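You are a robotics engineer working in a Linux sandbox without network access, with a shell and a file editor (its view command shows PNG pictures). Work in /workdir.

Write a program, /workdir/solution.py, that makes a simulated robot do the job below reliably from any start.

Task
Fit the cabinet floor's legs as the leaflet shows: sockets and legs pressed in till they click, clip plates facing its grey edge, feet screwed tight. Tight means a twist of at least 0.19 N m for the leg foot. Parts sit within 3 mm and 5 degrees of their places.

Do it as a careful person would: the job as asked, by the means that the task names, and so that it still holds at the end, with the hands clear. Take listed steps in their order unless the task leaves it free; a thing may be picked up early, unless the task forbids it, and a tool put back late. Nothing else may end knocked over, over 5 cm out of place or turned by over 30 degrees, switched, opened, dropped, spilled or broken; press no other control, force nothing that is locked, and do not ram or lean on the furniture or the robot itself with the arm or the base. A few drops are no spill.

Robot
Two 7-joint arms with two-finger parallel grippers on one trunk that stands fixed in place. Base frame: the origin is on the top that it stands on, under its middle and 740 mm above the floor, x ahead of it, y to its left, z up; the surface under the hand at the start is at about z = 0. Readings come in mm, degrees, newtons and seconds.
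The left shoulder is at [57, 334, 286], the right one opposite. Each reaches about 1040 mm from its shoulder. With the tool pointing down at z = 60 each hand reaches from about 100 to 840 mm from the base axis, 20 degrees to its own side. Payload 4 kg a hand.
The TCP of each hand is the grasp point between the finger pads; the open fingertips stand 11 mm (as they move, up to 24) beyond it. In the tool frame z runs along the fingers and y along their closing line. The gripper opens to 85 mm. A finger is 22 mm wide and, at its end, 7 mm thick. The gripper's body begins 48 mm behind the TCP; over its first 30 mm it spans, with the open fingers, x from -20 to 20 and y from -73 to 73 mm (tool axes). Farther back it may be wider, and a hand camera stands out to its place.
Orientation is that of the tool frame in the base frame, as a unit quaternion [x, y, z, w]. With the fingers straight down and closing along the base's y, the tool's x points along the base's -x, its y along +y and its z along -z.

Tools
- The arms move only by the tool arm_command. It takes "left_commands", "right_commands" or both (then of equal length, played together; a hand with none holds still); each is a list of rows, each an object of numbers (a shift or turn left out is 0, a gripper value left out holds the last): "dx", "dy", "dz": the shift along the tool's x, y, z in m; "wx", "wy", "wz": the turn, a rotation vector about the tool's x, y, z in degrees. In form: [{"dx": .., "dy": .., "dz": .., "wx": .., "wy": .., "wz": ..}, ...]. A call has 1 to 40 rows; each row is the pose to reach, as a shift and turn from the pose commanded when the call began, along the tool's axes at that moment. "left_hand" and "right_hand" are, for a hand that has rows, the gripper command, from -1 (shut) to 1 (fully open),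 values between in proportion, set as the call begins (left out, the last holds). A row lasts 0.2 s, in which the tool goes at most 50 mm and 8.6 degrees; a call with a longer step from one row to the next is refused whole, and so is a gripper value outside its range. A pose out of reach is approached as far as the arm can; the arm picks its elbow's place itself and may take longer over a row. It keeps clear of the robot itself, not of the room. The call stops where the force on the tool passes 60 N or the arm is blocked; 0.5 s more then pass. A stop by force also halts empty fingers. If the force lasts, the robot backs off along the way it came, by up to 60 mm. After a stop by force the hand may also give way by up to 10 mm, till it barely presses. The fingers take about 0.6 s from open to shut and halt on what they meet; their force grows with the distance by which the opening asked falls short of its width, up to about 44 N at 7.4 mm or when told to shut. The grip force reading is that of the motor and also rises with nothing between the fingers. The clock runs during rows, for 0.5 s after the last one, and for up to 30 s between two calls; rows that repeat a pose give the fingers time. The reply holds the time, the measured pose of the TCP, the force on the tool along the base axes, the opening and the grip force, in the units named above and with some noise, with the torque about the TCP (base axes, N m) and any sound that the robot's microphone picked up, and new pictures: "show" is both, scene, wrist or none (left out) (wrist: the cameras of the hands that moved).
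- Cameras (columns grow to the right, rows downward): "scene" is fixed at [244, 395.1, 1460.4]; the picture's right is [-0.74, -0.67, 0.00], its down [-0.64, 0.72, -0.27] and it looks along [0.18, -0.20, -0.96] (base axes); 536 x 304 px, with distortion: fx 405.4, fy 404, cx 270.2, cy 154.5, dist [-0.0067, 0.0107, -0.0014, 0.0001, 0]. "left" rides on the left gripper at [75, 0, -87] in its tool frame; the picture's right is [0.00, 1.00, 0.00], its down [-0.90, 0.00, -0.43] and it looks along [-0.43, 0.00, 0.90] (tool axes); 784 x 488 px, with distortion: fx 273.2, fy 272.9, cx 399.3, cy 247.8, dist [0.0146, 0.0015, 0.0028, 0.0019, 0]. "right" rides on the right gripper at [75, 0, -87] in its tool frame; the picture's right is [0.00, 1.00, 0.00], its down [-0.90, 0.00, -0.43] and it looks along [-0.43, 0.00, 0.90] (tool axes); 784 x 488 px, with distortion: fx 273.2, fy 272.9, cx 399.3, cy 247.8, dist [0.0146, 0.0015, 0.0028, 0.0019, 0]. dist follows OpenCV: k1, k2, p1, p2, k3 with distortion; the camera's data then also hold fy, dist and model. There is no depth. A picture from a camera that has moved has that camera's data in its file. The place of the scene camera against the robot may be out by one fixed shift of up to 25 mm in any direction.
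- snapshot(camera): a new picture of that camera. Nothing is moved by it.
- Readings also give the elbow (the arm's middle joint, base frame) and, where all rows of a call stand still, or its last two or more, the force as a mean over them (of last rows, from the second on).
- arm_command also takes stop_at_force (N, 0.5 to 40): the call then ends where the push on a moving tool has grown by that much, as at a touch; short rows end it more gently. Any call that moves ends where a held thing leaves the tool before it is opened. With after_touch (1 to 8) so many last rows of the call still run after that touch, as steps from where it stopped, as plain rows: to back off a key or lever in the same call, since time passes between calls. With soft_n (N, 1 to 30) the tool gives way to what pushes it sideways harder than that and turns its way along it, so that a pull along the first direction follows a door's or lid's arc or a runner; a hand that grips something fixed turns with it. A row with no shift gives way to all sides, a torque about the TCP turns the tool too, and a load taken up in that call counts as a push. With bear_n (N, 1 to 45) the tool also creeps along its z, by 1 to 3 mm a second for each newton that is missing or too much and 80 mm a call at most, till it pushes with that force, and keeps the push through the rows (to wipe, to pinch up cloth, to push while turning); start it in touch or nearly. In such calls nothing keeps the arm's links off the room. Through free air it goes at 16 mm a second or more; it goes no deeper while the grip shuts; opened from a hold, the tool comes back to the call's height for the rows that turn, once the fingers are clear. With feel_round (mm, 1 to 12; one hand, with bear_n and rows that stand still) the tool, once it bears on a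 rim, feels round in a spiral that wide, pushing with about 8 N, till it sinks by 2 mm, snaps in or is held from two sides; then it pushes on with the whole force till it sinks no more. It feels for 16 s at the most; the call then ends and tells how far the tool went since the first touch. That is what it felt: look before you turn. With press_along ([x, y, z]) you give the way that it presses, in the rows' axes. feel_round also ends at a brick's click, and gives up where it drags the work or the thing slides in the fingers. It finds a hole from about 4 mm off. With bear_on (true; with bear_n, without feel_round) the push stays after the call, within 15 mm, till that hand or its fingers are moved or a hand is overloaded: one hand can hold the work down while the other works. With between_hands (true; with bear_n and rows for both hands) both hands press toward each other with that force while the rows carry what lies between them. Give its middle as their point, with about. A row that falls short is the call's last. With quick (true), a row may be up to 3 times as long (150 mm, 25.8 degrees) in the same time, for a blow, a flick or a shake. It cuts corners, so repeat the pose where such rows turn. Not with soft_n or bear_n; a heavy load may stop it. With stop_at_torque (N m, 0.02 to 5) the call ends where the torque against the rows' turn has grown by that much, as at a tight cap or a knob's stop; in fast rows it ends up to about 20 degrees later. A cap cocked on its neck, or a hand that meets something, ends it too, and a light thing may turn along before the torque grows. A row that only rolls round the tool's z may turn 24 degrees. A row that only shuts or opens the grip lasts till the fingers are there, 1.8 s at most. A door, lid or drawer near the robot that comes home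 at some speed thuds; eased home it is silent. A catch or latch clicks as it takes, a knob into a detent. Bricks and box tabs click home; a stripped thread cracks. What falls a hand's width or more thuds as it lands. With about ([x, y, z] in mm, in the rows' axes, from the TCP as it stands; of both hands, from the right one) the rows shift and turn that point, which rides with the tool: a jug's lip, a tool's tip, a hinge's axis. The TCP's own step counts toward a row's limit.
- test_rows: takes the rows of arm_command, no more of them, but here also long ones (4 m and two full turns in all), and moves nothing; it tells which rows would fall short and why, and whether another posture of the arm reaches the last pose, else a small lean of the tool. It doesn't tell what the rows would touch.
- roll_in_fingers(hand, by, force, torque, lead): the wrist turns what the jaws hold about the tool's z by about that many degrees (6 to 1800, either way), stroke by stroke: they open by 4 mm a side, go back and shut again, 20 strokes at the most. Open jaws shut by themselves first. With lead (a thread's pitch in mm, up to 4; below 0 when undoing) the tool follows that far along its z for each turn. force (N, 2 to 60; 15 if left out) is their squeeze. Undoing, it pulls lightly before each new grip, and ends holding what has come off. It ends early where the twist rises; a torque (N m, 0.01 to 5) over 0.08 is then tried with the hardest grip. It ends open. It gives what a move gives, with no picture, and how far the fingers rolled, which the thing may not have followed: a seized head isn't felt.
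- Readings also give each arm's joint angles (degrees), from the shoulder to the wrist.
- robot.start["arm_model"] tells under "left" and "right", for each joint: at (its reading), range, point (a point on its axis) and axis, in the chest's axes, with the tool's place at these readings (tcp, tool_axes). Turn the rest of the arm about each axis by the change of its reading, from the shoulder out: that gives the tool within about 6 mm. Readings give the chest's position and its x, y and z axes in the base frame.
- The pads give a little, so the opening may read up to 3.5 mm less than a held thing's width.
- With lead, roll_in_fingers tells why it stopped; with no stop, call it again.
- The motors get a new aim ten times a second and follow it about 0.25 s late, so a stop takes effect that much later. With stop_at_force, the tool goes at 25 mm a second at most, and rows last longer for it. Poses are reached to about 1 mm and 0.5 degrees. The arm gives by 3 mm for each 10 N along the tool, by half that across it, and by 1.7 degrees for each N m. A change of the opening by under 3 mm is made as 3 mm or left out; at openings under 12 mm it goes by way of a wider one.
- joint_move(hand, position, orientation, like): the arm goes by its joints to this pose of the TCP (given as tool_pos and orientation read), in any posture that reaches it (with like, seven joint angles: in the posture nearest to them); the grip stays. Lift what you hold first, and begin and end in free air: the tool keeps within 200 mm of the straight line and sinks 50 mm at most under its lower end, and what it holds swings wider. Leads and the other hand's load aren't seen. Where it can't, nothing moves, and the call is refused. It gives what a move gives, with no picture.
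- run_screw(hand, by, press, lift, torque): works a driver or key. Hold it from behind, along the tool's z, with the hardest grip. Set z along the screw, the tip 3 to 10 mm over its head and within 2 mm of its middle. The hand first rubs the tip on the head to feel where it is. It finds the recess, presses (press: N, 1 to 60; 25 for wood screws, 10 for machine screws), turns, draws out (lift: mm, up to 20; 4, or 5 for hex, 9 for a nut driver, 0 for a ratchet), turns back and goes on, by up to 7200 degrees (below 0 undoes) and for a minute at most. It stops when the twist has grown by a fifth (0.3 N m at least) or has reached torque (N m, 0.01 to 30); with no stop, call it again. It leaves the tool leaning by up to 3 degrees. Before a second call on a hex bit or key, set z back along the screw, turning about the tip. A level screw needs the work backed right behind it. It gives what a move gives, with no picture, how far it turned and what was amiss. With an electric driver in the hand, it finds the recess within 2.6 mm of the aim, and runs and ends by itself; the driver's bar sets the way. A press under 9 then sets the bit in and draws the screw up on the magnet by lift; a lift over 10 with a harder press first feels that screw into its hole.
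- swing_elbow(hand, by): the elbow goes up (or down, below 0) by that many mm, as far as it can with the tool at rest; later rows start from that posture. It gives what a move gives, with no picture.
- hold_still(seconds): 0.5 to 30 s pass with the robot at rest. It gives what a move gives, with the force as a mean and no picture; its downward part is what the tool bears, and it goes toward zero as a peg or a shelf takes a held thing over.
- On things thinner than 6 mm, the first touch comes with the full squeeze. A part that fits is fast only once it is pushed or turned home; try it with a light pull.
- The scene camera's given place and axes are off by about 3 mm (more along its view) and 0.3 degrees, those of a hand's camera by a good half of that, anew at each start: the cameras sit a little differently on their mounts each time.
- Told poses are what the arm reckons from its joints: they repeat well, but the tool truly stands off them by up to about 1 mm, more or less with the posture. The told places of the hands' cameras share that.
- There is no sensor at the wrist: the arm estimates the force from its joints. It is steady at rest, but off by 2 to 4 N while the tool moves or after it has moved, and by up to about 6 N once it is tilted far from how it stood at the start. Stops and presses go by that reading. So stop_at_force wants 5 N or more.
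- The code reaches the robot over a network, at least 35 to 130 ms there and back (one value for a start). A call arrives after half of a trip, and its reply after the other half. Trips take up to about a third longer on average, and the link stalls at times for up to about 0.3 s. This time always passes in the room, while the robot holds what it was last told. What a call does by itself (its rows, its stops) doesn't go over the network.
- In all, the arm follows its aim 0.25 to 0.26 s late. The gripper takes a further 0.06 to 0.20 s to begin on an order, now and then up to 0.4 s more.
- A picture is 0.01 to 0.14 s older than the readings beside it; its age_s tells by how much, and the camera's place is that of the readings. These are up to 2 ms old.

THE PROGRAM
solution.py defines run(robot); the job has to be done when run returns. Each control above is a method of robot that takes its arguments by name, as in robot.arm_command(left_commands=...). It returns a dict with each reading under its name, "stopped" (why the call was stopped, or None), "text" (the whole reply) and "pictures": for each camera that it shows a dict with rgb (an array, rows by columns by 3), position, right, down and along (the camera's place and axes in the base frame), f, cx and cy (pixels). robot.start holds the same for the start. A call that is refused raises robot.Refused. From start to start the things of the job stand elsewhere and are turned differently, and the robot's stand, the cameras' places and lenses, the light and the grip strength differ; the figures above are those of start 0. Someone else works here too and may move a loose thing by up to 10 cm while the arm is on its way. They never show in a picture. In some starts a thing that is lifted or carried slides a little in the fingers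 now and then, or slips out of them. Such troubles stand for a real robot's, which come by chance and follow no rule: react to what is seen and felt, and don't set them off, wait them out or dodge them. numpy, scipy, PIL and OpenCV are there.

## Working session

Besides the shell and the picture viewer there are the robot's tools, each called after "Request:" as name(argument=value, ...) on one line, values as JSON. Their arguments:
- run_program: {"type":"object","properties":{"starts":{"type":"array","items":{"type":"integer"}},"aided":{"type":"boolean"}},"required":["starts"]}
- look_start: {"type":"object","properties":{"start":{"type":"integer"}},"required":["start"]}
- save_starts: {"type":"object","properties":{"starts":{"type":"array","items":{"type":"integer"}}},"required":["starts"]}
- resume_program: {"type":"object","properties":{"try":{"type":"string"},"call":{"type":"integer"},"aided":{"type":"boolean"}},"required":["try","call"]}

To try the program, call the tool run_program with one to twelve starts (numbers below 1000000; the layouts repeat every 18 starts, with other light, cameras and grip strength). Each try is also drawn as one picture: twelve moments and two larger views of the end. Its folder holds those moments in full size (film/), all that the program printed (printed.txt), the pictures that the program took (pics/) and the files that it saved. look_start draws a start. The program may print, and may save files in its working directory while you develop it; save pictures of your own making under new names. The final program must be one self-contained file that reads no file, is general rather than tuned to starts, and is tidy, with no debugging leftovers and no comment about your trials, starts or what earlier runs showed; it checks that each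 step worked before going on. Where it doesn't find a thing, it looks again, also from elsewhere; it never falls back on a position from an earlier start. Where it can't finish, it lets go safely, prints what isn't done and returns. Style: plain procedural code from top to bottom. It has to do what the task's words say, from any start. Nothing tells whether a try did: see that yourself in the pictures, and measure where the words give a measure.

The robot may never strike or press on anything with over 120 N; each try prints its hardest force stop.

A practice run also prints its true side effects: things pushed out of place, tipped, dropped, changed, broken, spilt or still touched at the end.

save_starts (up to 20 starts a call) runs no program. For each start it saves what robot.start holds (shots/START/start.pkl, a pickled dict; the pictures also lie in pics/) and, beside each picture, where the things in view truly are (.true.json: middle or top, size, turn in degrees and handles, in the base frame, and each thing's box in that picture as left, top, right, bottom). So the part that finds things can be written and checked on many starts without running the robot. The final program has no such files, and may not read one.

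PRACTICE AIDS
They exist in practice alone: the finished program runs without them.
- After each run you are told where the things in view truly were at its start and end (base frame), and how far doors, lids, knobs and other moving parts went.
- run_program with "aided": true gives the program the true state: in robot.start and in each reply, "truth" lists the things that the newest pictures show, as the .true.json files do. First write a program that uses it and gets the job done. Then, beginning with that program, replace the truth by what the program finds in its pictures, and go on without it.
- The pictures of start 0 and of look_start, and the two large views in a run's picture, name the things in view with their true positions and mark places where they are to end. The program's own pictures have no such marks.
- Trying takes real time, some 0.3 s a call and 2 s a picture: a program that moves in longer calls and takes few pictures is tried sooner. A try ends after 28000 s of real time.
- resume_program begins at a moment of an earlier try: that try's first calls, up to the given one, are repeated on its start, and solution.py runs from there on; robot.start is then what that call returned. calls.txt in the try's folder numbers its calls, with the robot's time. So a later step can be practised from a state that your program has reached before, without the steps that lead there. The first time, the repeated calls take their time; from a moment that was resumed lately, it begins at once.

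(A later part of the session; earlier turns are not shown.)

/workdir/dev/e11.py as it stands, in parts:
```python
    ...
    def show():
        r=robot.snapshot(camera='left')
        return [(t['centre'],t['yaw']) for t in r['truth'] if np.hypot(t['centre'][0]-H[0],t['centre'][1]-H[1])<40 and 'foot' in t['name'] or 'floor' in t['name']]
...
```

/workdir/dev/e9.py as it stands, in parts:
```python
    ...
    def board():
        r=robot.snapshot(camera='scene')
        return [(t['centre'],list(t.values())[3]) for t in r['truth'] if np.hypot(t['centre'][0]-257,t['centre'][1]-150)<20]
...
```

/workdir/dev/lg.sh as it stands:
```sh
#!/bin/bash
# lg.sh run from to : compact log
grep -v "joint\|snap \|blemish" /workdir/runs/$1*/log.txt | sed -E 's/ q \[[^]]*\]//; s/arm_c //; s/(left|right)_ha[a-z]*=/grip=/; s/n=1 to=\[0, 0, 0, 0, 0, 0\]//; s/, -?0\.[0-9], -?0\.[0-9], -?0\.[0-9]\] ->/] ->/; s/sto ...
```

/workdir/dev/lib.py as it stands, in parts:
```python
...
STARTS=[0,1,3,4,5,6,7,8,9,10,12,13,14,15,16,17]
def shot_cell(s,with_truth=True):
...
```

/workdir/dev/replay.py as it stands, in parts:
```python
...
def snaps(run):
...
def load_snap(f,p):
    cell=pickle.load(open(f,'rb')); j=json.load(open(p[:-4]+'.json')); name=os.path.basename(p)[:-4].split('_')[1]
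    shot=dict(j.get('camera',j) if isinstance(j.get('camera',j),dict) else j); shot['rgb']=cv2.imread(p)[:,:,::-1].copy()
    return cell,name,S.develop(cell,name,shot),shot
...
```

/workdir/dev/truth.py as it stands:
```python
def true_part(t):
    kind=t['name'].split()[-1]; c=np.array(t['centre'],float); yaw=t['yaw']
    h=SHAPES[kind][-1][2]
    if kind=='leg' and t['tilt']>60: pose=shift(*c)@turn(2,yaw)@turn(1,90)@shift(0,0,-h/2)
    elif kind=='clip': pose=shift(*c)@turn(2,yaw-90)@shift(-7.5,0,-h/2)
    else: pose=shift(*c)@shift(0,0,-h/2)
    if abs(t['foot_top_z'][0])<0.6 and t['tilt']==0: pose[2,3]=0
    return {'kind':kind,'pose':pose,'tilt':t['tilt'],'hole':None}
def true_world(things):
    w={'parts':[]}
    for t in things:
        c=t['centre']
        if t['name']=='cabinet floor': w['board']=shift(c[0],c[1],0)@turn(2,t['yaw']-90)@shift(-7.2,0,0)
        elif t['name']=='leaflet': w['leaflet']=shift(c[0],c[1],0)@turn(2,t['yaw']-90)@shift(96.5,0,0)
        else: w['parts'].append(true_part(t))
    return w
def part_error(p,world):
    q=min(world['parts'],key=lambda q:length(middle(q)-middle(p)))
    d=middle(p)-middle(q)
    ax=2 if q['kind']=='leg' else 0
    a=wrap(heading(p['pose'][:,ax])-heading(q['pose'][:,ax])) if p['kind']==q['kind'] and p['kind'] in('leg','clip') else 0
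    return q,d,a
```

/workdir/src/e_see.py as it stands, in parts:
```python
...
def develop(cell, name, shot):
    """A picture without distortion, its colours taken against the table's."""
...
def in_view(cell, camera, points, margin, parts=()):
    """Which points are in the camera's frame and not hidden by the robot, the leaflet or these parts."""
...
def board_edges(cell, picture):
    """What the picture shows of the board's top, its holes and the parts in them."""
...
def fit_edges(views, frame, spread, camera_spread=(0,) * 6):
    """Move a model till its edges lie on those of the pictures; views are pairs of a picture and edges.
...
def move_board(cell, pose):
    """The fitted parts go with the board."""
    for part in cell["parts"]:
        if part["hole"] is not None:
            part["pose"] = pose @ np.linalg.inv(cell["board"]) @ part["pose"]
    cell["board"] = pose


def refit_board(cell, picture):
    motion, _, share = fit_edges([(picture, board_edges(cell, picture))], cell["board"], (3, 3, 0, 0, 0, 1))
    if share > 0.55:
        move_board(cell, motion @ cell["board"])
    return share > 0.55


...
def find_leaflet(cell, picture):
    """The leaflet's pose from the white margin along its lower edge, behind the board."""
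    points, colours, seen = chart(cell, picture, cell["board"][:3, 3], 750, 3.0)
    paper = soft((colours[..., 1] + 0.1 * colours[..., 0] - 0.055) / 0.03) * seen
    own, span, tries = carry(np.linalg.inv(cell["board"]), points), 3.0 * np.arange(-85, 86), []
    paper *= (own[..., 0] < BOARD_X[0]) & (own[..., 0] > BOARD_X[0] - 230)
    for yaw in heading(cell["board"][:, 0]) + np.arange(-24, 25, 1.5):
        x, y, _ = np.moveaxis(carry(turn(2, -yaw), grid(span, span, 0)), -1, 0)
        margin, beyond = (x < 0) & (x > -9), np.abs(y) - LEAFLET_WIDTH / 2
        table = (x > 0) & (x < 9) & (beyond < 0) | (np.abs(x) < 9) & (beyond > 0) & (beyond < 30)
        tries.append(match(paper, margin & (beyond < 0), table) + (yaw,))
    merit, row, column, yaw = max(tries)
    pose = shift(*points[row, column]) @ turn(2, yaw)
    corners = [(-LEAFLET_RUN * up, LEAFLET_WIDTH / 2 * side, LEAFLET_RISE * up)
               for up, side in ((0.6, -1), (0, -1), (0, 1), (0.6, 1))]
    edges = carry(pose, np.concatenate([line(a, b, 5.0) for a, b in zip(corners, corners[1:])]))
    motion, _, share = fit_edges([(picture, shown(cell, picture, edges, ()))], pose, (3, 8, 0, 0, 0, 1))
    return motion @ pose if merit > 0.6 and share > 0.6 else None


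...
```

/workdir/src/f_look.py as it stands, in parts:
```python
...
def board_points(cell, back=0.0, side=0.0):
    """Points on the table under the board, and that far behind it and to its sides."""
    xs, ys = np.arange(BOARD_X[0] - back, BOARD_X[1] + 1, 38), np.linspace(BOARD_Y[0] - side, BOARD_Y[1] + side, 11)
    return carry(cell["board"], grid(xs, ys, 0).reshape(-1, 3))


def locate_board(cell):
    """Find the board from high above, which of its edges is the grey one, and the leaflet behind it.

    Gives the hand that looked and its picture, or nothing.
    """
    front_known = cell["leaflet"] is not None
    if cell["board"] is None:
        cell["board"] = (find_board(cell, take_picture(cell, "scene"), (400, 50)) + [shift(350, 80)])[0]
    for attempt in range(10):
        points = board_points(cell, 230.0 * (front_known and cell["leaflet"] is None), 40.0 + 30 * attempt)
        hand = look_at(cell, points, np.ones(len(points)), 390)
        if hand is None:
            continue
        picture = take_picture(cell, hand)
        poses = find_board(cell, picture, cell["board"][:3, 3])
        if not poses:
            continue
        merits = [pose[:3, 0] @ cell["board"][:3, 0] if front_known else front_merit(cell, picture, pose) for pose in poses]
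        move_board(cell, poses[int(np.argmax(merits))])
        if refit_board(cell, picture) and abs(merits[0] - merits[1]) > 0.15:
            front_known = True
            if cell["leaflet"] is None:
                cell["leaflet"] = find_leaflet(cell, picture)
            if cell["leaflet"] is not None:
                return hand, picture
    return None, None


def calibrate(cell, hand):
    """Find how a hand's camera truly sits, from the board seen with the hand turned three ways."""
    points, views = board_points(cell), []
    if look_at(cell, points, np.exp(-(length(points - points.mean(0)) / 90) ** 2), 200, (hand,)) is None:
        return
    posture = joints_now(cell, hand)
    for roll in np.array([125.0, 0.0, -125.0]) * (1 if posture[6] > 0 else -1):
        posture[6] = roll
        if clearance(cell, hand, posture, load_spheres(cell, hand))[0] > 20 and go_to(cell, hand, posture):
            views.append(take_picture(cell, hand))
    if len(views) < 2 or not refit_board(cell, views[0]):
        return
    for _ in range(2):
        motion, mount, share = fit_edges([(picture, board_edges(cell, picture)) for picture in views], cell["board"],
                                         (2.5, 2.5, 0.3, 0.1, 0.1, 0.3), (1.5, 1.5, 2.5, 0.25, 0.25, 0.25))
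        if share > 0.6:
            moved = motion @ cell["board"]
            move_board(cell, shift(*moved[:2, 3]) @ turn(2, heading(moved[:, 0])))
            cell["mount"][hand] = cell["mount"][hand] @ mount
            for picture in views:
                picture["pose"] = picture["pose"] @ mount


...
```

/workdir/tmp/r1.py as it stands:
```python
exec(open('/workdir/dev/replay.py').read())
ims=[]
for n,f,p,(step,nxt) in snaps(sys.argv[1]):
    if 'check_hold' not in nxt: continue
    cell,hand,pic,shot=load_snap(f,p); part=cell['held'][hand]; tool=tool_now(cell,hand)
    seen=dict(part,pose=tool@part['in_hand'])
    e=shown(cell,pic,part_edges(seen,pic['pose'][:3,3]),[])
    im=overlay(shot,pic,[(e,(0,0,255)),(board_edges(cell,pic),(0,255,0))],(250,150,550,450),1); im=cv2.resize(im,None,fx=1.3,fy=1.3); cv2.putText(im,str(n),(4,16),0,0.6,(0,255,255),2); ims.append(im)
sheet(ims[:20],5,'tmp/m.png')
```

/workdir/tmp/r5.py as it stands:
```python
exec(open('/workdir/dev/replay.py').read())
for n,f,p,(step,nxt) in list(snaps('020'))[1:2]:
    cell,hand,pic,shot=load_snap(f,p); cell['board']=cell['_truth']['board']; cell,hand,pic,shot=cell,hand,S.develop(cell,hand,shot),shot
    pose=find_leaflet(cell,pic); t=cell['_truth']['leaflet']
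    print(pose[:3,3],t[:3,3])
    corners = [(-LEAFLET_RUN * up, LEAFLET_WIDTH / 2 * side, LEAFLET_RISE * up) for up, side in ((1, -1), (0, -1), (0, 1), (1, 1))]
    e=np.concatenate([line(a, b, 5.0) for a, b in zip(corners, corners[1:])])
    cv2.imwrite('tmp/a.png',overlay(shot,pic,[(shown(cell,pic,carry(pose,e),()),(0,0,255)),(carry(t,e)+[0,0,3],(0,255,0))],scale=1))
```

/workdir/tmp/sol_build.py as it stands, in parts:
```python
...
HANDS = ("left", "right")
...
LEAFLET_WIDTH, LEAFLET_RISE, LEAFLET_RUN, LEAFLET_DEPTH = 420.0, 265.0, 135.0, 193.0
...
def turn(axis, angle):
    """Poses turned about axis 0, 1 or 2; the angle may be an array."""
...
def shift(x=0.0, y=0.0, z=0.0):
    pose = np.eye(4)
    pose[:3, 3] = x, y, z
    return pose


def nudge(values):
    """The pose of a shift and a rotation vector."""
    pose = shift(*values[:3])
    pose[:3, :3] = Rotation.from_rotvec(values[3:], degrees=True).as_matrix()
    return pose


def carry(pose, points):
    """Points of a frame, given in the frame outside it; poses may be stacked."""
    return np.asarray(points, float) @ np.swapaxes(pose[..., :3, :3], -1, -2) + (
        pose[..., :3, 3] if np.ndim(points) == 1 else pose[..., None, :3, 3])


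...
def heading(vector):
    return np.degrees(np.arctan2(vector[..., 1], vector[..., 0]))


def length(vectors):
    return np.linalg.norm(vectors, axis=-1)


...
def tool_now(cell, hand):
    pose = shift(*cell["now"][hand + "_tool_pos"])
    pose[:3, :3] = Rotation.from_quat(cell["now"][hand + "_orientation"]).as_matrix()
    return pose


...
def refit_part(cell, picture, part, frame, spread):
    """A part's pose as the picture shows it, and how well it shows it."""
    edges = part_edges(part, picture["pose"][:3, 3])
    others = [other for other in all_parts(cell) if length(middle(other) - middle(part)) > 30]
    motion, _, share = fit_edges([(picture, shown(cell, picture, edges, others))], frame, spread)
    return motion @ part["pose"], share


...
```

View /workdir/tmp/a.png

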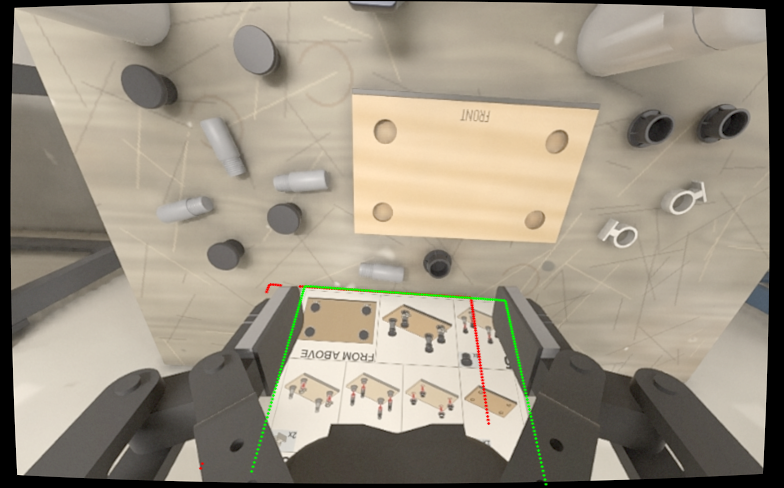

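```bash
cd /workdir && cp -r src tmp/src_020b && python3 - <<'EOF'
import re
def sub(path,old,new):
    s=open(path).read()
    assert s.count(old)==1,(path,old,s.count(old))
    open(path,'w').write(s.replace(old,new))
E='src/e_see.py'
sub(E,'''    motion, _, share = fit_edges([(picture, board_edges(cell, picture))], cell["board"], (3, 3, 0, 0, 0, 1))
    if share > 0.55:
        move_board(cell, motion @ cell["board"])
    return share > 0.55
''','''    motion, _, share = fit_edges([(picture, board_edges(cell, picture))], cell["board"], (3, 3, 0.7, 0, 0, 1),
                                 (0, 0, 0, 0.1, 0.1, 0.1))
    if share > 0.5:
        move_board(cell, motion @ cell["board"])
    return share > 0.5
''')
sub(E,'''    """The fitted parts go with the board."""
    for part''','''    """The board lies flat on the table, and the fitted parts go with it."""
    pose = shift(*pose[:2, 3]) @ turn(2, heading(pose[:, 0]))
    for part''')
sub(E,'''    return motion @ pose if merit > 0.6 and share > 0.6 else None
''','''    x, y, _ = np.moveaxis(carry(np.linalg.inv(motion @ pose), points), -1, 0)
    ends = [sign * paper[(x < 0) & (x > -9) & (np.abs(side * y - LEAFLET_WIDTH / 2 + 15 * sign) < 10)]
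            for side in (1, -1) for sign in (1, -1)]
    whole = all(end.sum() > 0.3 * len(end) for end in ends)
    return motion @ pose if merit > 0.6 and share > 0.6 and whole else None
''')
sub(E,'''"""The leaflet's pose from the white margin along its lower edge, behind the board."""''','''"""The leaflet's pose from the white margin along its lower edge, behind the board; both ends must show."""''')
F='src/f_look.py'
sub(F,'''            moved = motion @ cell["board"]
            move_board(cell, shift(*moved[:2, 3]) @ turn(2, heading(moved[:, 0])))
''','''            move_board(cell, motion @ cell["board"])
''')
sub(F,'''        points = board_points(cell, 230.0 * (front_known and cell["leaflet"] is None), 40.0 + 30 * attempt)
''','''        behind = front_known and cell["leaflet"] is None
        points = board_points(cell, 230.0 * behind, 40.0 + 80 * behind + 20 * attempt)
''')
EOF
cat > tmp/v5.py <<'EOF'
exec(open('/workdir/dev/lib.py').read())
for s in STARTS:
    cell,st,truth=shot_cell(s,True); t=truth['leaflet']; cell['leaflet']=None; cell['parts']=[]
    rel=np.linalg.inv(truth['board'])@t
    print(s,rel[:2,3].round(),round(heading(rel[:,0])),end=' ')
    for cam in HANDS:
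        pic=develop(cell,cam,st['pictures'][cam])
        p=find_leaflet(cell,pic)
        vis=in_view(cell,pic,carry(t,np.array([[0,-235,0],[0,-185,0],[0,185,0],[0,235,0.]])),4).astype(int)
        print('|',cam,vis,None if p is None else ((np.linalg.inv(t)@p)[:2,3].round(1),round(heading((np.linalg.inv(t)@p)[:,0]),1)),end=' ')
    print()
EOF
python3 tmp/v5.py; python3 tmp/r5.py 2>&1 | tail -1
```

```text
0 [-246.   24.] 2 | left [1 1 0 0] None | right [1 1 1 1] (array([-4.3, -0.4]), np.float64(0.3)) 
1 [-242.   84.] -2 | left [1 1 1 1] (array([-0.8,  2.5]), np.float64(0.4)) | right [1 1 1 1] None 
3 [-242.  -74.] -6 | left [1 1 1 1] (array([-1.6,  5.3]), np.float64(-0.0)) | right [1 1 1 1] None 
4 [-183.    7.] 3 | left [1 1 1 1] (array([3.5, 1.3]), np.float64(-0.2)) | right [0 0 1 1] None 
5 [-233.    7.] 8 | left [1 1 1 1] (array([-3.7, -0.8]), np.float64(0.2)) | right [0 0 1 1] None 
6 [-220.   53.] -2 | left [1 1 1 1] (array([1.8, 1.7]), np.float64(0.3)) | right [1 1 1 1] (array([-0.8,  2.2]), np.float64(0.3)) 
7 [-237.  -86.] -8 | left [1 1 1 1] (array([-2. ,  0.9]), np.float64(-0.3)) | right [0 0 1 1] None 
8 [-239.   78.] -3 | left [1 1 1 1] (array([-0.3, -1.8]), np.float64(0.7)) | right [0 0 1 1] None 
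9 [-223.   27.] 3 | left [1 1 1 1] (array([-2.9,  2. ]), np.float64(-0.4)) | right [1 1 1 1] (array([-1.3, -1.5]), np.float64(-0.2)) 
10 [-215.   -3.] -1 | left [0 0 1 1] None | right [1 1 1 1] None 
12 [-220.   65.] 0 | left [1 1 1 1] (array([-1.6, -0.9]), np.float64(0.1)) | right [0 0 1 1] None 
13 [-240.   68.] 1 | left [1 1 1 1] (array([-2.7, -0.9]), np.float64(-0.5)) | right [1 1 1 1] None 
14 [-150.   27.] 4 | left [1 1 1 1] (array([-0.9,  0.6]), np.float64(0.4)) | right [1 1 1 1] (array([-1.5,  1.3]), np.float64(0.5)) 
15 [-239.    9.] -3 | left [1 1 1 1] (array([-3.4,  0.4]), np.float64(0.2)) | right [0 0 1 1] None 
16 [-203.   23.] 8 | left [1 1 1 1] (array([-1.4,  1.7]), np.float64(-0.2)) | right [0 0 1 1] None 
17 [-231.  -55.] -6 | left [1 1 1 1] (array([-0.5, -1.9]), np.float64(-0.3)) | right [0 1 1 1] None 
TypeError: 'NoneType' object is not subscriptable
```

```bash
cd /workdir && cat > tmp/r6.py <<'EOF'
exec(open('/workdir/dev/replay.py').read())
# in-hand fits: share at the predicted pose against share after the fit, with and without a made-up slide
rng=np.random.default_rng(1)
for run in sys.argv[1:]:
  for n,f,p,(step,nxt) in snaps(run):
    if 'check_hold' not in nxt: continue
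    cell,hand,pic,shot=load_snap(f,p); part=cell['held'][hand]; tool=tool_now(cell,hand); out=''
    for slide in ([0]*6,[3,0,0,0,0,0],[0,0,3,0,0,0],[0,0,0,0,5,0],[-2,0,-4,0,-4,0]):
        seen=dict(part,pose=tool@nudge(np.array(slide,float))@part['in_hand'])
        _,s0=refit_part(cell,pic,seen,tool,(0.4,0.3,0.6,0,0.3,0))
        pose,s1=refit_part(cell,pic,seen,tool,(3,0.3,4,0,4,3*(part['kind']=='clip')))
        ch=np.linalg.inv(tool)@pose@np.linalg.inv(part['in_hand'])
        out+=' | %.2f %.2f x%4.1f z%4.1f r%4.1f'%(s0,s1,ch[0,3],ch[2,3],Rotation.from_matrix(ch[:3,:3]).as_rotvec(degrees=True)[1])
    print(n,part['kind'][:4].ljust(4),out)
EOF
python3 tmp/r6.py 020
```

```text
40 sock  | 0.70 0.74 x 0.0 z-1.6 r 0.9 | 0.62 0.80 x 0.0 z-1.6 r 0.9 | 0.48 0.75 x 0.0 z-1.6 r 0.8 | 0.58 0.76 x-0.0 z-1.5 r 0.9 | 0.66 0.74 x 0.0 z-1.6 r 0.8
69 sock  | 0.68 0.68 x 1.1 z-1.0 r-0.0 | 0.71 0.71 x 1.1 z-1.0 r-0.1 | 0.63 0.69 x 1.1 z-1.0 r-0.1 | 0.61 0.70 x-0.6 z-1.4 r 4.5 | 0.43 0.69 x 1.1 z-1.0 r-0.1
112 sock  | 0.79 0.80 x 0.7 z-1.6 r 0.5 | 0.53 0.80 x 0.8 z-1.7 r 0.4 | 0.80 0.82 x 0.8 z-1.7 r 0.5 | 0.61 0.81 x 0.8 z-1.7 r 0.5 | 0.34 0.77 x 0.7 z-1.5 r 0.4
139 sock  | 0.70 0.72 x 1.2 z-1.9 r 0.1 | 0.73 0.70 x 1.1 z-1.8 r 0.0 | 0.70 0.69 x 1.1 z-1.8 r 0.0 | 0.47 0.69 x 1.2 z-1.9 r 0.1 | 0.53 0.71 x 1.1 z-1.7 r 0.1
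170 leg   | 0.81 0.80 x 0.0 z 0.2 r-0.7 | 0.80 0.84 x 0.0 z 0.2 r-0.7 | 0.82 0.82 x-0.1 z 0.3 r-0.5 | 0.68 0.84 x-0.0 z 0.2 r-0.7 | 0.62 0.81 x 0.0 z 0.2 r-0.7
183 leg   | 0.64 0.82 x 2.7 z-1.4 r-4.1 | 0.72 0.72 x 2.6 z-1.4 r-3.5 | 0.62 0.71 x 2.5 z-1.4 r-3.5 | 0.58 0.86 x 2.6 z-1.4 r-4.2 | 0.67 0.72 x 2.6 z-1.4 r-3.6
208 leg   | 0.85 0.82 x 0.0 z-0.3 r-0.5 | 0.81 0.83 x-0.0 z-0.2 r-0.2 | 0.87 0.85 x-0.1 z-0.2 r-0.1 | 0.62 0.89 x-0.1 z-0.2 r-0.3 | 0.57 0.83 x-0.1 z-0.2 r-0.2
236 leg   | 0.68 0.71 x 1.6 z-0.8 r 0.2 | 0.68 0.69 x 1.6 z-0.8 r 0.2 | 0.63 0.70 x 1.6 z-0.8 r 0.2 | 0.39 0.70 x 1.5 z-0.7 r 0.1 | 0.38 0.71 x 1.6 z-0.8 r 0.2
269 leg   | 0.68 0.70 x-0.3 z-0.4 r 0.5 | 0.42 0.64 x-0.2 z-0.4 r 0.6 | 0.70 0.51 x 0.1 z-1.5 r 2.1 | 0.37 0.52 x-0.0 z-1.2 r 1.8 | 0.43 0.70 x-0.3 z-0.4 r 0.6
278 leg   | 0.62 0.65 x-0.2 z-0.2 r 0.4 | 0.50 0.64 x-0.2 z-0.2 r 0.4 | 0.65 0.65 x-0.2 z-0.2 r 0.4 | 0.40 0.64 x-0.2 z-0.3 r 0.3 | 0.40 0.67 x-0.2 z-0.2 r 0.3
286 leg   | 0.62 0.67 x 1.3 z-1.4 r 2.0 | 0.44 0.64 x 1.3 z-1.4 r 2.0 | 0.59 0.67 x 1.3 z-1.4 r 2.0 | 0.40 0.64 x 1.3 z-1.4 r 2.0 | 0.34 0.66 x 1.3 z-1.5 r 2.0
297 leg   | 0.64 0.64 x 1.3 z-2.2 r 2.5 | 0.65 0.64 x 1.3 z-2.2 r 2.5 | 0.60 0.63 x 1.3 z-2.2 r 2.5 | 0.54 0.50 x 1.8 z-0.9 r 6.0 | 0.41 0.63 x 1.3 z-2.5 r 3.1
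313 leg   | 0.74 0.66 x-1.5 z-0.3 r 2.5 | 0.47 0.69 x-1.5 z-0.3 r 2.5 | 0.69 0.68 x-1.5 z-0.3 r 2.5 | 0.70 0.71 x-1.5 z-0.2 r 2.3 | 0.53 0.69 x-1.5 z-0.3 r 2.4
318 leg   | 0.65 0.78 x 1.6 z 0.6 r-6.1 | 0.68 0.81 x 1.6 z 0.5 r-5.9 | 0.64 0.80 x 1.6 z 0.6 r-5.9 | 0.48 0.81 x 1.5 z 0.7 r-5.9 | 0.62 0.62 x-1.6 z-2.9 r-4.3
333 leg   | 0.77 0.79 x 0.2 z-0.4 r-0.2 | 0.78 0.81 x 0.3 z-0.5 r 0.1 | 0.82 0.82 x 0.2 z-0.4 r 0.2 | 0.56 0.85 x 0.2 z-0.4 r-0.1 | 0.59 0.82 x 0.2 z-0.4 r 0.1
365 clip  | 0.86 0.88 x 0.8 z-0.3 r 0.2 | 0.80 0.86 x 0.8 z-0.2 r 0.1 | 0.85 0.83 x 0.7 z-0.1 r 0.0 | 0.61 0.88 x 0.9 z-0.4 r 0.3 | 0.26 0.85 x 0.6 z 0.1 r-0.1
390 clip  | 0.87 0.86 x-0.0 z 0.0 r-0.2 | 0.86 0.87 x 0.1 z-0.2 r-0.1 | 0.86 0.86 x 0.0 z-0.1 r-0.2 | 0.58 0.86 x 0.1 z-0.2 r-0.1 | 0.31 0.88 x-0.0 z 0.0 r-0.2
419 foot  | 0.79 0.69 x 1.8 z-0.8 r-1.8 | 0.80 0.71 x 1.7 z-0.7 r-1.8 | 0.75 0.72 x 1.7 z-0.7 r-1.8 | 0.51 0.69 x 1.7 z-0.8 r-1.6 | 0.42 0.75 x 1.6 z-0.6 r-1.8
446 foot  | 0.70 0.61 x 1.1 z-0.7 r-2.3 | 0.62 0.62 x 1.2 z-0.6 r-2.4 | 0.66 0.59 x 1.2 z-0.8 r-2.3 | 0.50 0.59 x 1.1 z-0.7 r-2.1 | 0.43 0.58 x 1.0 z-0.4 r-2.4
488 foot  | 0.55 0.63 x 0.3 z-1.3 r 1.2 | 0.64 0.61 x 0.3 z-1.2 r 1.2 | 0.50 0.59 x 0.3 z-1.1 r 1.2 | 0.54 0.60 x 0.3 z-1.2 r 1.2 | 0.29 0.67 x 2.0 z-0.4 r-2.7
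521 foot  | 0.53 0.54 x-0.2 z 0.3 r 3.4 | 0.59 0.67 x 6.0 z-4.6 r-1.7 | 0.42 0.62 x-2.5 z 8.5 r-1.7 | 0.55 0.50 x-0.2 z 0.3 r 3.4 | 0.27 0.65 x 6.1 z-4.8 r-2.0
```

```bash
cd /workdir && dev/lg.sh 020 520 640 190; python3 tmp/r1.py 020; sed -i 's/sheet(ims\[:20\],5/sheet(ims[-12:],4/' tmp/r1.py; python3 tmp/r1.py 020
```

```text
   #   seen foot[217.0, -89.2, 23.8] tilt78>-128 m1.47 err[0.0, -0.2, -0.2],0
## pick_up left foot[160.2, -322.3, 20.5] m1.24 err[0.2, -1.3, 0.0],0 lean 30 width 53
479 t1151 l grip=0.62  -> [186.1, -315.7, 129.4] F [-0.4, -1.9, -0.8] gap 69.1  
   # board [266.2, 149.0] 179.40 share 0.00 False
   #   seen foot[159.8, -321.6, 20.5] m1.03 err[-0.2, -0.6, 0.0],0
481 t1152 l n=1 to=[3.6, -0.8, 14.7] -> [181.2, -316.1, 114.9] F [-0.8, -0.5, -0.7] gap 69.1  
482 t1156 l stop_at_=10 n=14 to=[18.1, -0.0, 67.6] -> [163.7, -320.5, 46.9] F [-0.8, -2.2, -0.9] gap 69.1  
   # refit pick_up foot[158.9, -322.1, 20.1] m1.03 err[-1.1, -1.1, -0.4],0 moved [-0.9, -0.5, -0.4] turned [0.0, 0.0, 0.0] share 0.58
484 t1157 l grip=-1.0  -> [164.0, -320.4, 47.2] F [-0.5, -2.2, -0.9] gap 53.5  
485 t1158 l n=3 to=[-37.5, 0.0, -65.0] -> [163.7, -320.3, 122.4] F [0.3, -2.5, -1.3] gap 53.5  
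## -> pick_up OK
## put_down left foot [0, 2]
   # refit check_hold foot[333.0, 283.3, 180.3] m1.03 err[-0.0, 0.3, 0.3],0 moved [0.2, -0.3, 0.2] turned [-0.8, 0.0, -0.0] share 0.67
   # board [267.7, 149.4] 179.41 err[1.7, -0.5],0.4 share 0.68 True
489 t1167 l n=3 to=[21.6, -1.4, 38.2] -> [333.3, 278.4, 163.3] F [-0.8, 0.4, -1.3] gap 53.5  
490 t1168 l n=2 to=[0.2, -0.7, 0.1] -> [334.6, 278.9, 162.5] F [-0.8, -0.2, -0.8] gap 53.5  
491 t1169 l n=2 to=[0.2, 0.6, -0.8] -> [334.0, 277.2, 163.8] F [0.1, -0.4, -0.5] gap 53.5  
492 t1173 l stop_at_=8 n=16 to=[15.1, -0.0, 26.2] -> [334.5, 278.9, 139.3] F [-0.5, 2.1, 1.1] gap 53.5  ['TOUCH']
   # let go at 2 lower face 91.7
493 t1174 l grip=0.62  -> [333.7, 277.5, 139.4] F [-0.4, -0.1, -0.1] gap 68.9  
494 t1175 l n=4 to=[-44.8, -0.1, -78.1] -> [333.8, 277.2, 230.5] F [-0.5, -0.1, -1.4] gap 68.9  
## -> put_down OK
## screw_home foot hole 2
   # board [268.1, 149.6] 179.30 err[2.1, -0.3],0.3 share 0.72 True
497 t1178 l grip=0.64  -> [334.3, 283.2, 195.8] F [0.6, -1.2, -0.6] gap 68.9  
498 t1179 l n=3 to=[0.1, -0.5, 30.9] -> [334.3, 283.9, 164.4] F [0.6, -0.7, 0.2] gap 68.9  
499 t1181 l stop_at_=10 n=6 to=[-0.0, 0.0, 28.0] -> [334.7, 283.8, 136.4] F [0.6, -1.8, 0.1] gap 68.9  
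500 t1182 l grip=0.06  -> [334.4, 283.8, 136.3] F [0.3, -1.1, 0.1] gap 53.3  
501 t1247 roll_ l by=1300 force=20 torque=0.35 lead=3.0 -> [334.5, 283.9, 128.5] F [0.7, -1.2, -1.3] gap 65.5  ['fingers rolled: 920.0', 'strokes: 6']
502 t1273 roll_ l by=1300 force=20 torque=0.35 lead=3.0 -> [334.1, 283.9, 127.3] F [1.1, -1.0, -0.6] gap 66.0  ['fingers rolled: 143.0', 'strokes: 3', 'stopped: the twist at the wrist rose t
503 t1274 l grip=0.64  -> [334.1, 283.8, 127.3] F [1.1, -1.1, -0.5] gap 70.1  
504 t1275 l n=3 to=[-0.4, 0.0, -60.0] -> [333.8, 283.6, 187.6] F [0.3, -0.3, -0.9] gap 70.1  
   # board [267.7, 149.6] 178.75 err[1.7, -0.2],-0.3 share 0.65 True
   # refit screw_home foot[336.3, 283.2, 101.0] err[0.3, 0.2, -3.0],0 moved [0.6, -0.0, -2.5] turned [0.0, 0.0, -0.0] share 0.80
## -> screw_home OK
## pick_up left foot[217.0, -89.2, 23.8] tilt78>-128 m1.47 err[0.0, -0.2, -0.2],0 lean 60 width 53
511 t1293 l grip=0.62  -> [195.7, -116.5, 119.7] F [0.9, -1.5, 0.0] gap 70.1  
   # board [267.3, 149.9] 178.57 err[1.3, 0.0],-0.4 share 0.68 True
   #   seen foot[216.6, -88.6, 23.8] tilt78>-127 m1.43 err[-0.4, 0.4, -0.2],0
513 t1294 l n=1 to=[-2.1, -0.2, 14.8] -> [197.4, -113.8, 105.2] F [0.3, -1.0, 0.4] gap 70.1  
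514 t1298 l stop_at_=10 n=14 to=[-11.0, 0.0, 69.1] -> [204.1, -105.7, 35.6] F [1.3, -0.8, 0.6] gap 70.1  
   # refit pick_up foot[216.8, -88.6, 22.6] tilt78>-127 m1.43 err[-0.2, 0.4, -1.4],0 moved [0.2, -0.0, -1.2] turned [0.0, 0.0, 0.2] share 0.50
516 t1300 l grip=-1.0  -> [203.9, -105.6, 36.1] F [0.8, -1.1, 0.9] gap 53.5  
517 t1301 l n=3 to=[23.2, 0.0, -71.3] -> [204.1, -105.2, 111.7] F [0.0, -0.9, -0.6] gap 53.5  
## -> pick_up OK
## put_down left foot [0]
   # refit check_hold foot[206.7, 283.0, 176.6] m1.43 err[0.7, -3.0, -4.4],0 moved [1.2, -4.2, -3.6] turned [1.6, 0.4, -0.0] share 0.64
   # board [269.2, 150.2] 178.93 err[3.2, 0.3],-0.1 share 0.63 True
522 t1312 l n=3 to=[32.5, -0.7, 24.2, -0.3, 1.7, -0.2] -> [207.5, 282.7, 163.3] F [-1.5, 1.4, -1.1] gap 53.5  
523 t1316 l stop_at_=8 n=15 to=[25.2, -0.0, 15.4] -> [207.6, 280.8, 136.2] F [-1.1, -1.9, -0.8] gap 53.5  ['TOUCH']
   # let go at 0 lower face 88.4
524 t1317 l grip=0.62  -> [207.1, 283.0, 136.4] F [-1.4, 0.8, -1.5] gap 68.9  
525 t1318 l n=3 to=[-76.7, 0.1, -47.0] -> [206.6, 283.2, 226.7] F [-1.2, 1.4, -2.5] gap 68.9  
## -> put_down OK
## screw_home foot hole 0
   # board [268.6, 150.3] 178.47 err[2.6, -0.5],0.5 share 0.72 True
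532 t1334 r grip=0.64  -> [206.7, 285.6, 196.1] F [1.3, -1.4, 0.7] gap 70.3  
533 t1335 r n=3 to=[0.6, -0.4, 30.9] -> [208.0, 286.1, 165.1] F [0.2, 0.8, 0.8] gap 70.3  
534 t1336 r n=2 to=[-0.6, -1.0, 0.5] -> [206.6, 287.4, 163.9] F [0.3, -0.3, 0.9] gap 70.3  
535 t1337 r n=2 to=[0.5, 0.6, -0.7] -> [208.1, 286.8, 164.9] F [-0.2, -0.8, 0.0] gap 70.3  
536 t1339 r stop_at_=10 n=6 to=[0.1, 0.5, 28.2] -> [207.1, 286.6, 136.8] F [1.0, 0.1, 1.9] gap 70.3  
537 t1341 r grip=0.06  -> [207.1, 286.6, 137.1] F [0.5, 0.9, 2.1] gap 53.5  
538 t1402 roll_ r by=1300 force=20 torque=0.35 lead=3.0 -> [205.9, 286.6, 132.1] F [-0.5, -0.4, 1.2] gap 65.5  ['fingers rolled: 830.0', 'strokes: 6']
539 t1440 roll_ r by=1300 force=20 torque=0.35 lead=3.0 -> [206.2, 287.0, 130.3] F [0.1, -0.2, 0.5] gap 66.0  ['fingers rolled: 244.0', 'strokes: 4', 'stopped: the twist at the wrist rose to
540 t1442 r grip=0.64  -> [206.2, 287.0, 130.3] F [0.0, -0.1, 0.5] gap 70.1  
541 t1443 r n=2 to=[-0.0, 0.7, -60.0] -> [206.3, 287.1, 191.1] F [-0.3, -0.5, -0.4] gap 70.1  
   # board [268.3, 150.6] 178.50 err[2.3, -0.2],0.5 share 0.66 True
   # refit screw_home foot[206.4, 286.6, 101.0] err[0.4, -0.4, -3.0],0 moved [-0.4, -0.7, -2.5] turned [0.0, 0.0, 0.0] share 0.77
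## -> screw_home OK
real time 993
```

View /workdir/tmp/m.png

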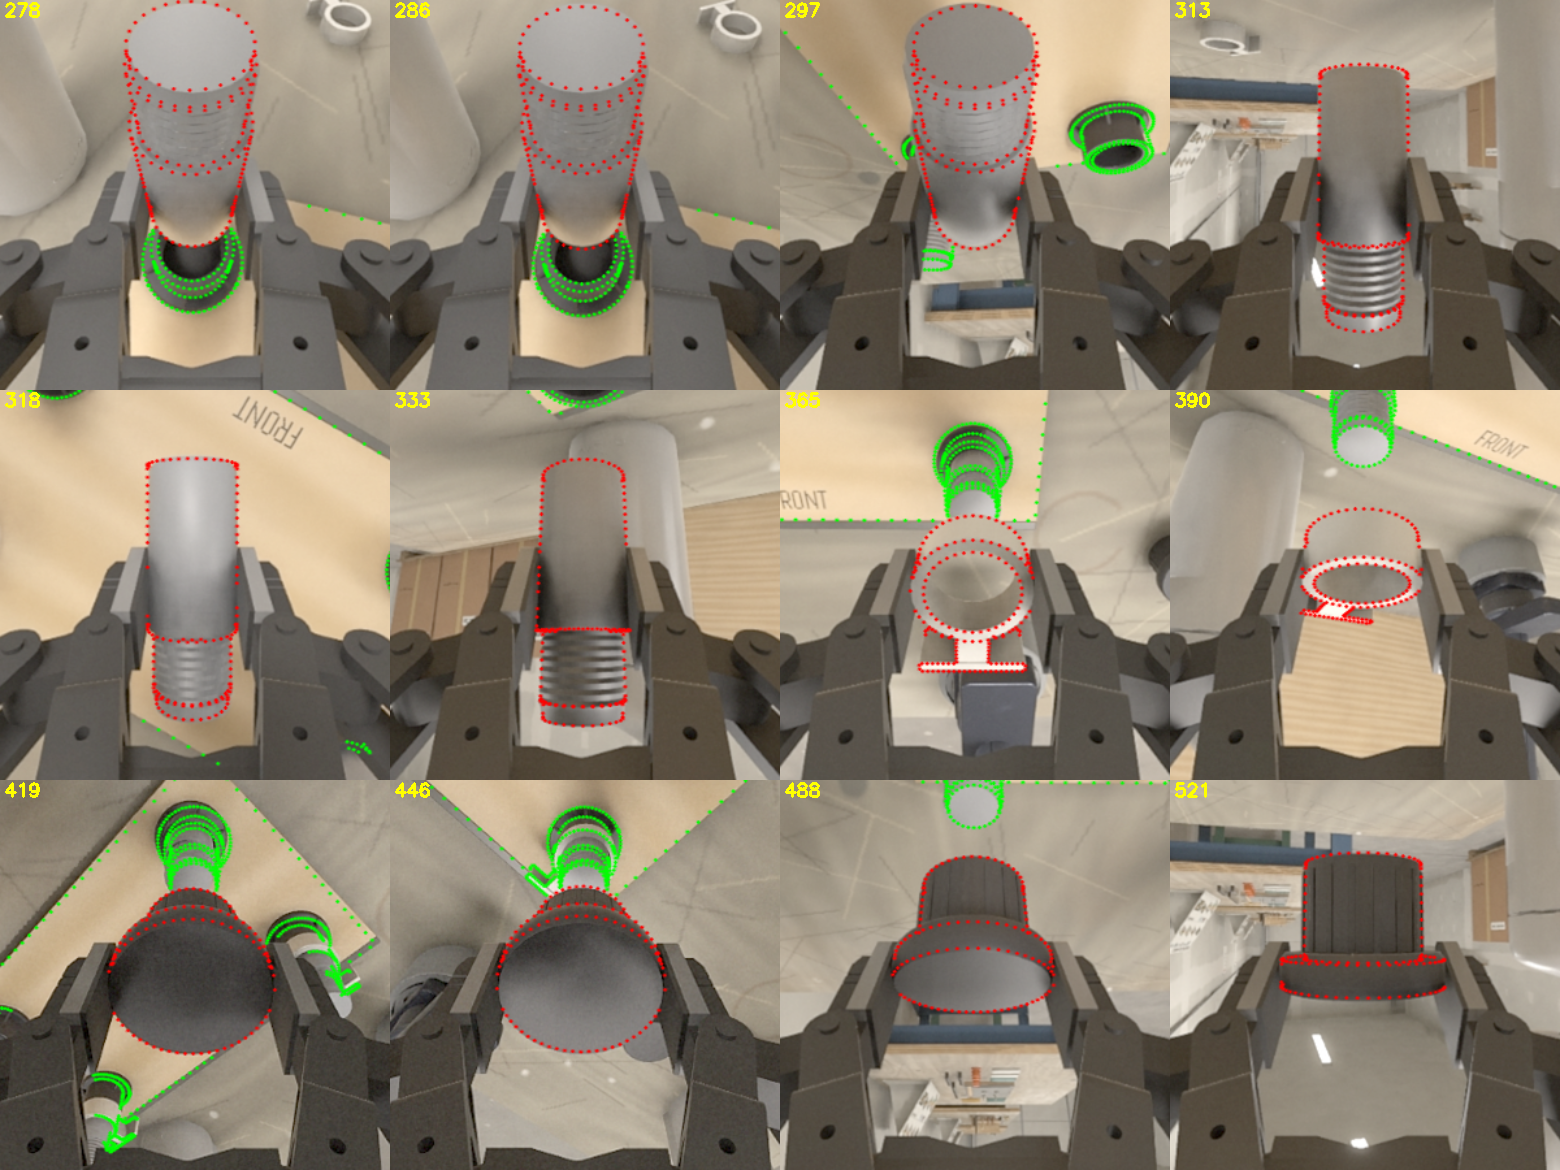

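```bash
cd /workdir && cat > tmp/r6.py <<'EOF'
exec(open('/workdir/dev/replay.py').read())
rng=np.random.default_rng(1)
for run in sys.argv[1:]:
  for n,f,p,(step,nxt) in snaps(run):
    if 'check_hold' not in nxt: continue
    cell,hand,pic,shot=load_snap(f,p); part=cell['held'][hand]; tool=tool_now(cell,hand); out=''
    for slide in ([0]*6,[3,0,0,0,0,0],[0,0,3,0,0,0],[0,0,0,0,5,0],[-2,0,-6,0,-4,0]):
        seen=dict(part,pose=tool@nudge(np.array(slide,float))@part['in_hand']); c=part['kind']=='clip'
        p0,s0=refit_part(cell,pic,seen,tool,(0.6,0.3,0.8,0,0.6,c))
        p1,s1=refit_part(cell,pic,seen,tool,(3,0.3,4,0,4,3*c))
        pose=p1 if s1>s0+0.1 else p0
        ch=np.linalg.inv(tool@part['in_hand'])@pose
        out+=' | %.2f %.2f xy%4.1f z%4.1f r%4.1f'%(s0,s1,length(ch[:2,3]),ch[2,3],np.degrees(Rotation.from_matrix(ch[:3,:3]).magnitude()))
    print(n,part['kind'][:4].ljust(4),out)
EOF
python3 tmp/r6.py 020
```

```text
40 sock  | 0.70 0.74 xy 0.5 z 1.4 r 0.6 | 0.75 0.80 xy 0.6 z 1.7 r 0.4 | 0.63 0.75 xy 0.6 z 1.6 r 0.8 | 0.60 0.76 xy 0.6 z 1.5 r 0.9 | 0.50 0.74 xy 0.6 z 1.6 r 0.8
69 sock  | 0.70 0.68 xy 1.1 z 0.4 r 0.1 | 0.69 0.71 xy 1.4 z 0.7 r 0.1 | 0.70 0.69 xy 0.8 z 0.1 r 0.1 | 0.69 0.70 xy 3.1 z 1.2 r 4.6 | 0.36 0.53 xy 0.9 z-0.3 r 5.4
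112 sock  | 0.81 0.80 xy 1.2 z 1.1 r 0.4 | 0.78 0.80 xy 1.6 z 1.4 r 0.3 | 0.78 0.82 xy 1.0 z 0.9 r 0.4 | 0.64 0.81 xy 1.6 z 1.4 r 0.5 | 0.27 0.77 xy 1.5 z 1.3 r 0.4
139 sock  | 0.72 0.72 xy 1.8 z 0.4 r 0.0 | 0.71 0.70 xy 2.1 z 0.5 r 0.1 | 0.73 0.69 xy 1.3 z 0.3 r 0.1 | 0.53 0.69 xy 2.2 z 0.5 r 0.1 | 0.52 0.75 xy 2.2 z 0.5 r 0.1
170 leg   | 0.81 0.80 xy 0.7 z-0.0 r 0.3 | 0.80 0.84 xy 0.6 z-0.0 r 1.0 | 0.80 0.82 xy 0.8 z-0.0 r 0.2 | 0.70 0.84 xy 0.9 z 0.0 r 0.7 | 0.63 0.77 xy 0.9 z-0.0 r 0.7
183 leg   | 0.67 0.82 xy 0.8 z 0.2 r 4.1 | 0.80 0.72 xy 1.1 z-0.1 r 1.6 | 0.69 0.71 xy 0.4 z 0.1 r 0.9 | 0.60 0.86 xy 0.9 z 0.3 r 4.2 | 0.69 0.71 xy 0.2 z 5.0 r 3.8
208 leg   | 0.81 0.82 xy 0.2 z 0.3 r 0.3 | 0.83 0.83 xy 0.2 z 0.2 r 0.6 | 0.85 0.85 xy 0.2 z 0.2 r 0.0 | 0.83 0.89 xy 1.5 z 0.2 r 2.4 | 0.63 0.84 xy 0.2 z 0.2 r 0.2
236 leg   | 0.69 0.71 xy 0.4 z 1.3 r 0.1 | 0.67 0.69 xy 0.3 z 2.0 r 0.2 | 0.70 0.70 xy 0.5 z 0.8 r 0.0 | 0.65 0.70 xy 0.7 z 1.7 r 0.6 | 0.47 0.42 xy 9.7 z 0.7 r 3.3
269 leg   | 0.67 0.70 xy 1.0 z 0.1 r 0.5 | 0.41 0.64 xy 0.9 z 0.1 r 0.6 | 0.68 0.51 xy 0.9 z-0.1 r 0.5 | 0.52 0.52 xy 0.5 z 1.8 r 2.8 | 0.44 0.50 xy 8.3 z 2.2 r 3.5
278 leg   | 0.63 0.65 xy 0.5 z-0.0 r 0.3 | 0.51 0.64 xy 0.5 z-0.0 r 0.4 | 0.63 0.65 xy 0.5 z-0.3 r 0.3 | 0.53 0.64 xy 0.5 z 0.0 r 0.3 | 0.44 0.64 xy 0.5 z-0.0 r 0.3
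286 leg   | 0.67 0.67 xy 0.3 z 2.1 r 1.8 | 0.65 0.64 xy 0.3 z 2.3 r 1.9 | 0.64 0.67 xy 0.5 z 1.9 r 1.8 | 0.41 0.64 xy 0.3 z 2.4 r 2.0 | 0.40 0.67 xy 0.3 z 2.4 r 2.0
297 leg   | 0.66 0.64 xy 1.2 z 2.5 r 1.9 | 0.65 0.64 xy 1.1 z 2.7 r 2.0 | 0.67 0.63 xy 1.1 z 2.3 r 1.9 | 0.60 0.50 xy 1.0 z 3.2 r 3.6 | 0.45 0.65 xy 1.1 z 2.9 r 2.5
313 leg   | 0.71 0.66 xy 0.5 z 0.8 r 0.9 | 0.53 0.69 xy 1.8 z 0.8 r 2.5 | 0.66 0.68 xy 0.4 z 0.8 r 0.6 | 0.68 0.71 xy 3.4 z 0.6 r 3.9 | 0.42 0.66 xy 1.7 z 0.8 r 2.5
318 leg   | 0.67 0.78 xy 4.8 z 0.3 r 6.1 | 0.69 0.81 xy 4.6 z 0.3 r 5.9 | 0.63 0.80 xy 4.6 z 0.3 r 5.9 | 0.63 0.81 xy 4.8 z 0.3 r 5.9 | 0.62 0.56 xy 0.4 z 3.7 r 3.7
333 leg   | 0.77 0.79 xy 0.4 z 0.2 r 0.1 | 0.79 0.81 xy 1.0 z 0.0 r 0.2 | 0.83 0.82 xy 0.3 z 0.1 r 0.1 | 0.72 0.85 xy 0.4 z 0.1 r 0.1 | 0.56 0.82 xy 0.6 z 0.1 r 0.1
365 clip  | 0.87 0.88 xy 0.7 z 0.0 r 0.1 | 0.82 0.86 xy 1.2 z 0.6 r 0.1 | 0.85 0.83 xy 0.2 z-0.6 r 0.4 | 0.86 0.88 xy 1.7 z 1.2 r 1.8 | 0.30 0.88 xy 0.5 z-0.2 r 0.2
390 clip  | 0.85 0.86 xy 0.2 z 0.1 r 0.3 | 0.85 0.87 xy 1.2 z 0.6 r 0.2 | 0.85 0.86 xy 1.1 z-0.4 r 0.4 | 0.88 0.86 xy 1.1 z 0.5 r 0.9 | 0.31 0.86 xy 0.3 z 0.0 r 0.4
419 foot  | 0.81 0.69 xy 0.6 z 0.7 r 0.9 | 0.78 0.71 xy 0.6 z 0.9 r 1.2 | 0.80 0.72 xy 0.2 z 0.2 r 1.1 | 0.56 0.69 xy 0.5 z 0.9 r 1.6 | 0.45 0.71 xy 0.3 z 0.7 r 1.8
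446 foot  | 0.67 0.61 xy 0.4 z 0.6 r 0.9 | 0.58 0.62 xy 0.3 z 0.9 r 1.7 | 0.71 0.59 xy 0.6 z 0.3 r 1.1 | 0.51 0.59 xy 0.8 z 1.0 r 2.4 | 0.47 0.58 xy 0.7 z 0.8 r 2.4
488 foot  | 0.62 0.63 xy 1.5 z 0.7 r 0.9 | 0.61 0.61 xy 0.6 z-0.1 r 1.9 | 0.53 0.59 xy 0.9 z 0.2 r 0.8 | 0.66 0.60 xy 2.2 z 0.8 r 2.1 | 0.48 0.64 xy 0.5 z-0.4 r 2.8
521 foot  | 0.55 0.54 xy 1.7 z-0.1 r 1.7 | 0.64 0.67 xy 2.7 z-2.5 r 1.1 | 0.54 0.62 xy 1.0 z-2.2 r 1.1 | 0.55 0.50 xy 2.7 z-0.6 r 4.1 | 0.37 0.69 xy 5.7 z-2.6 r 1.7
```

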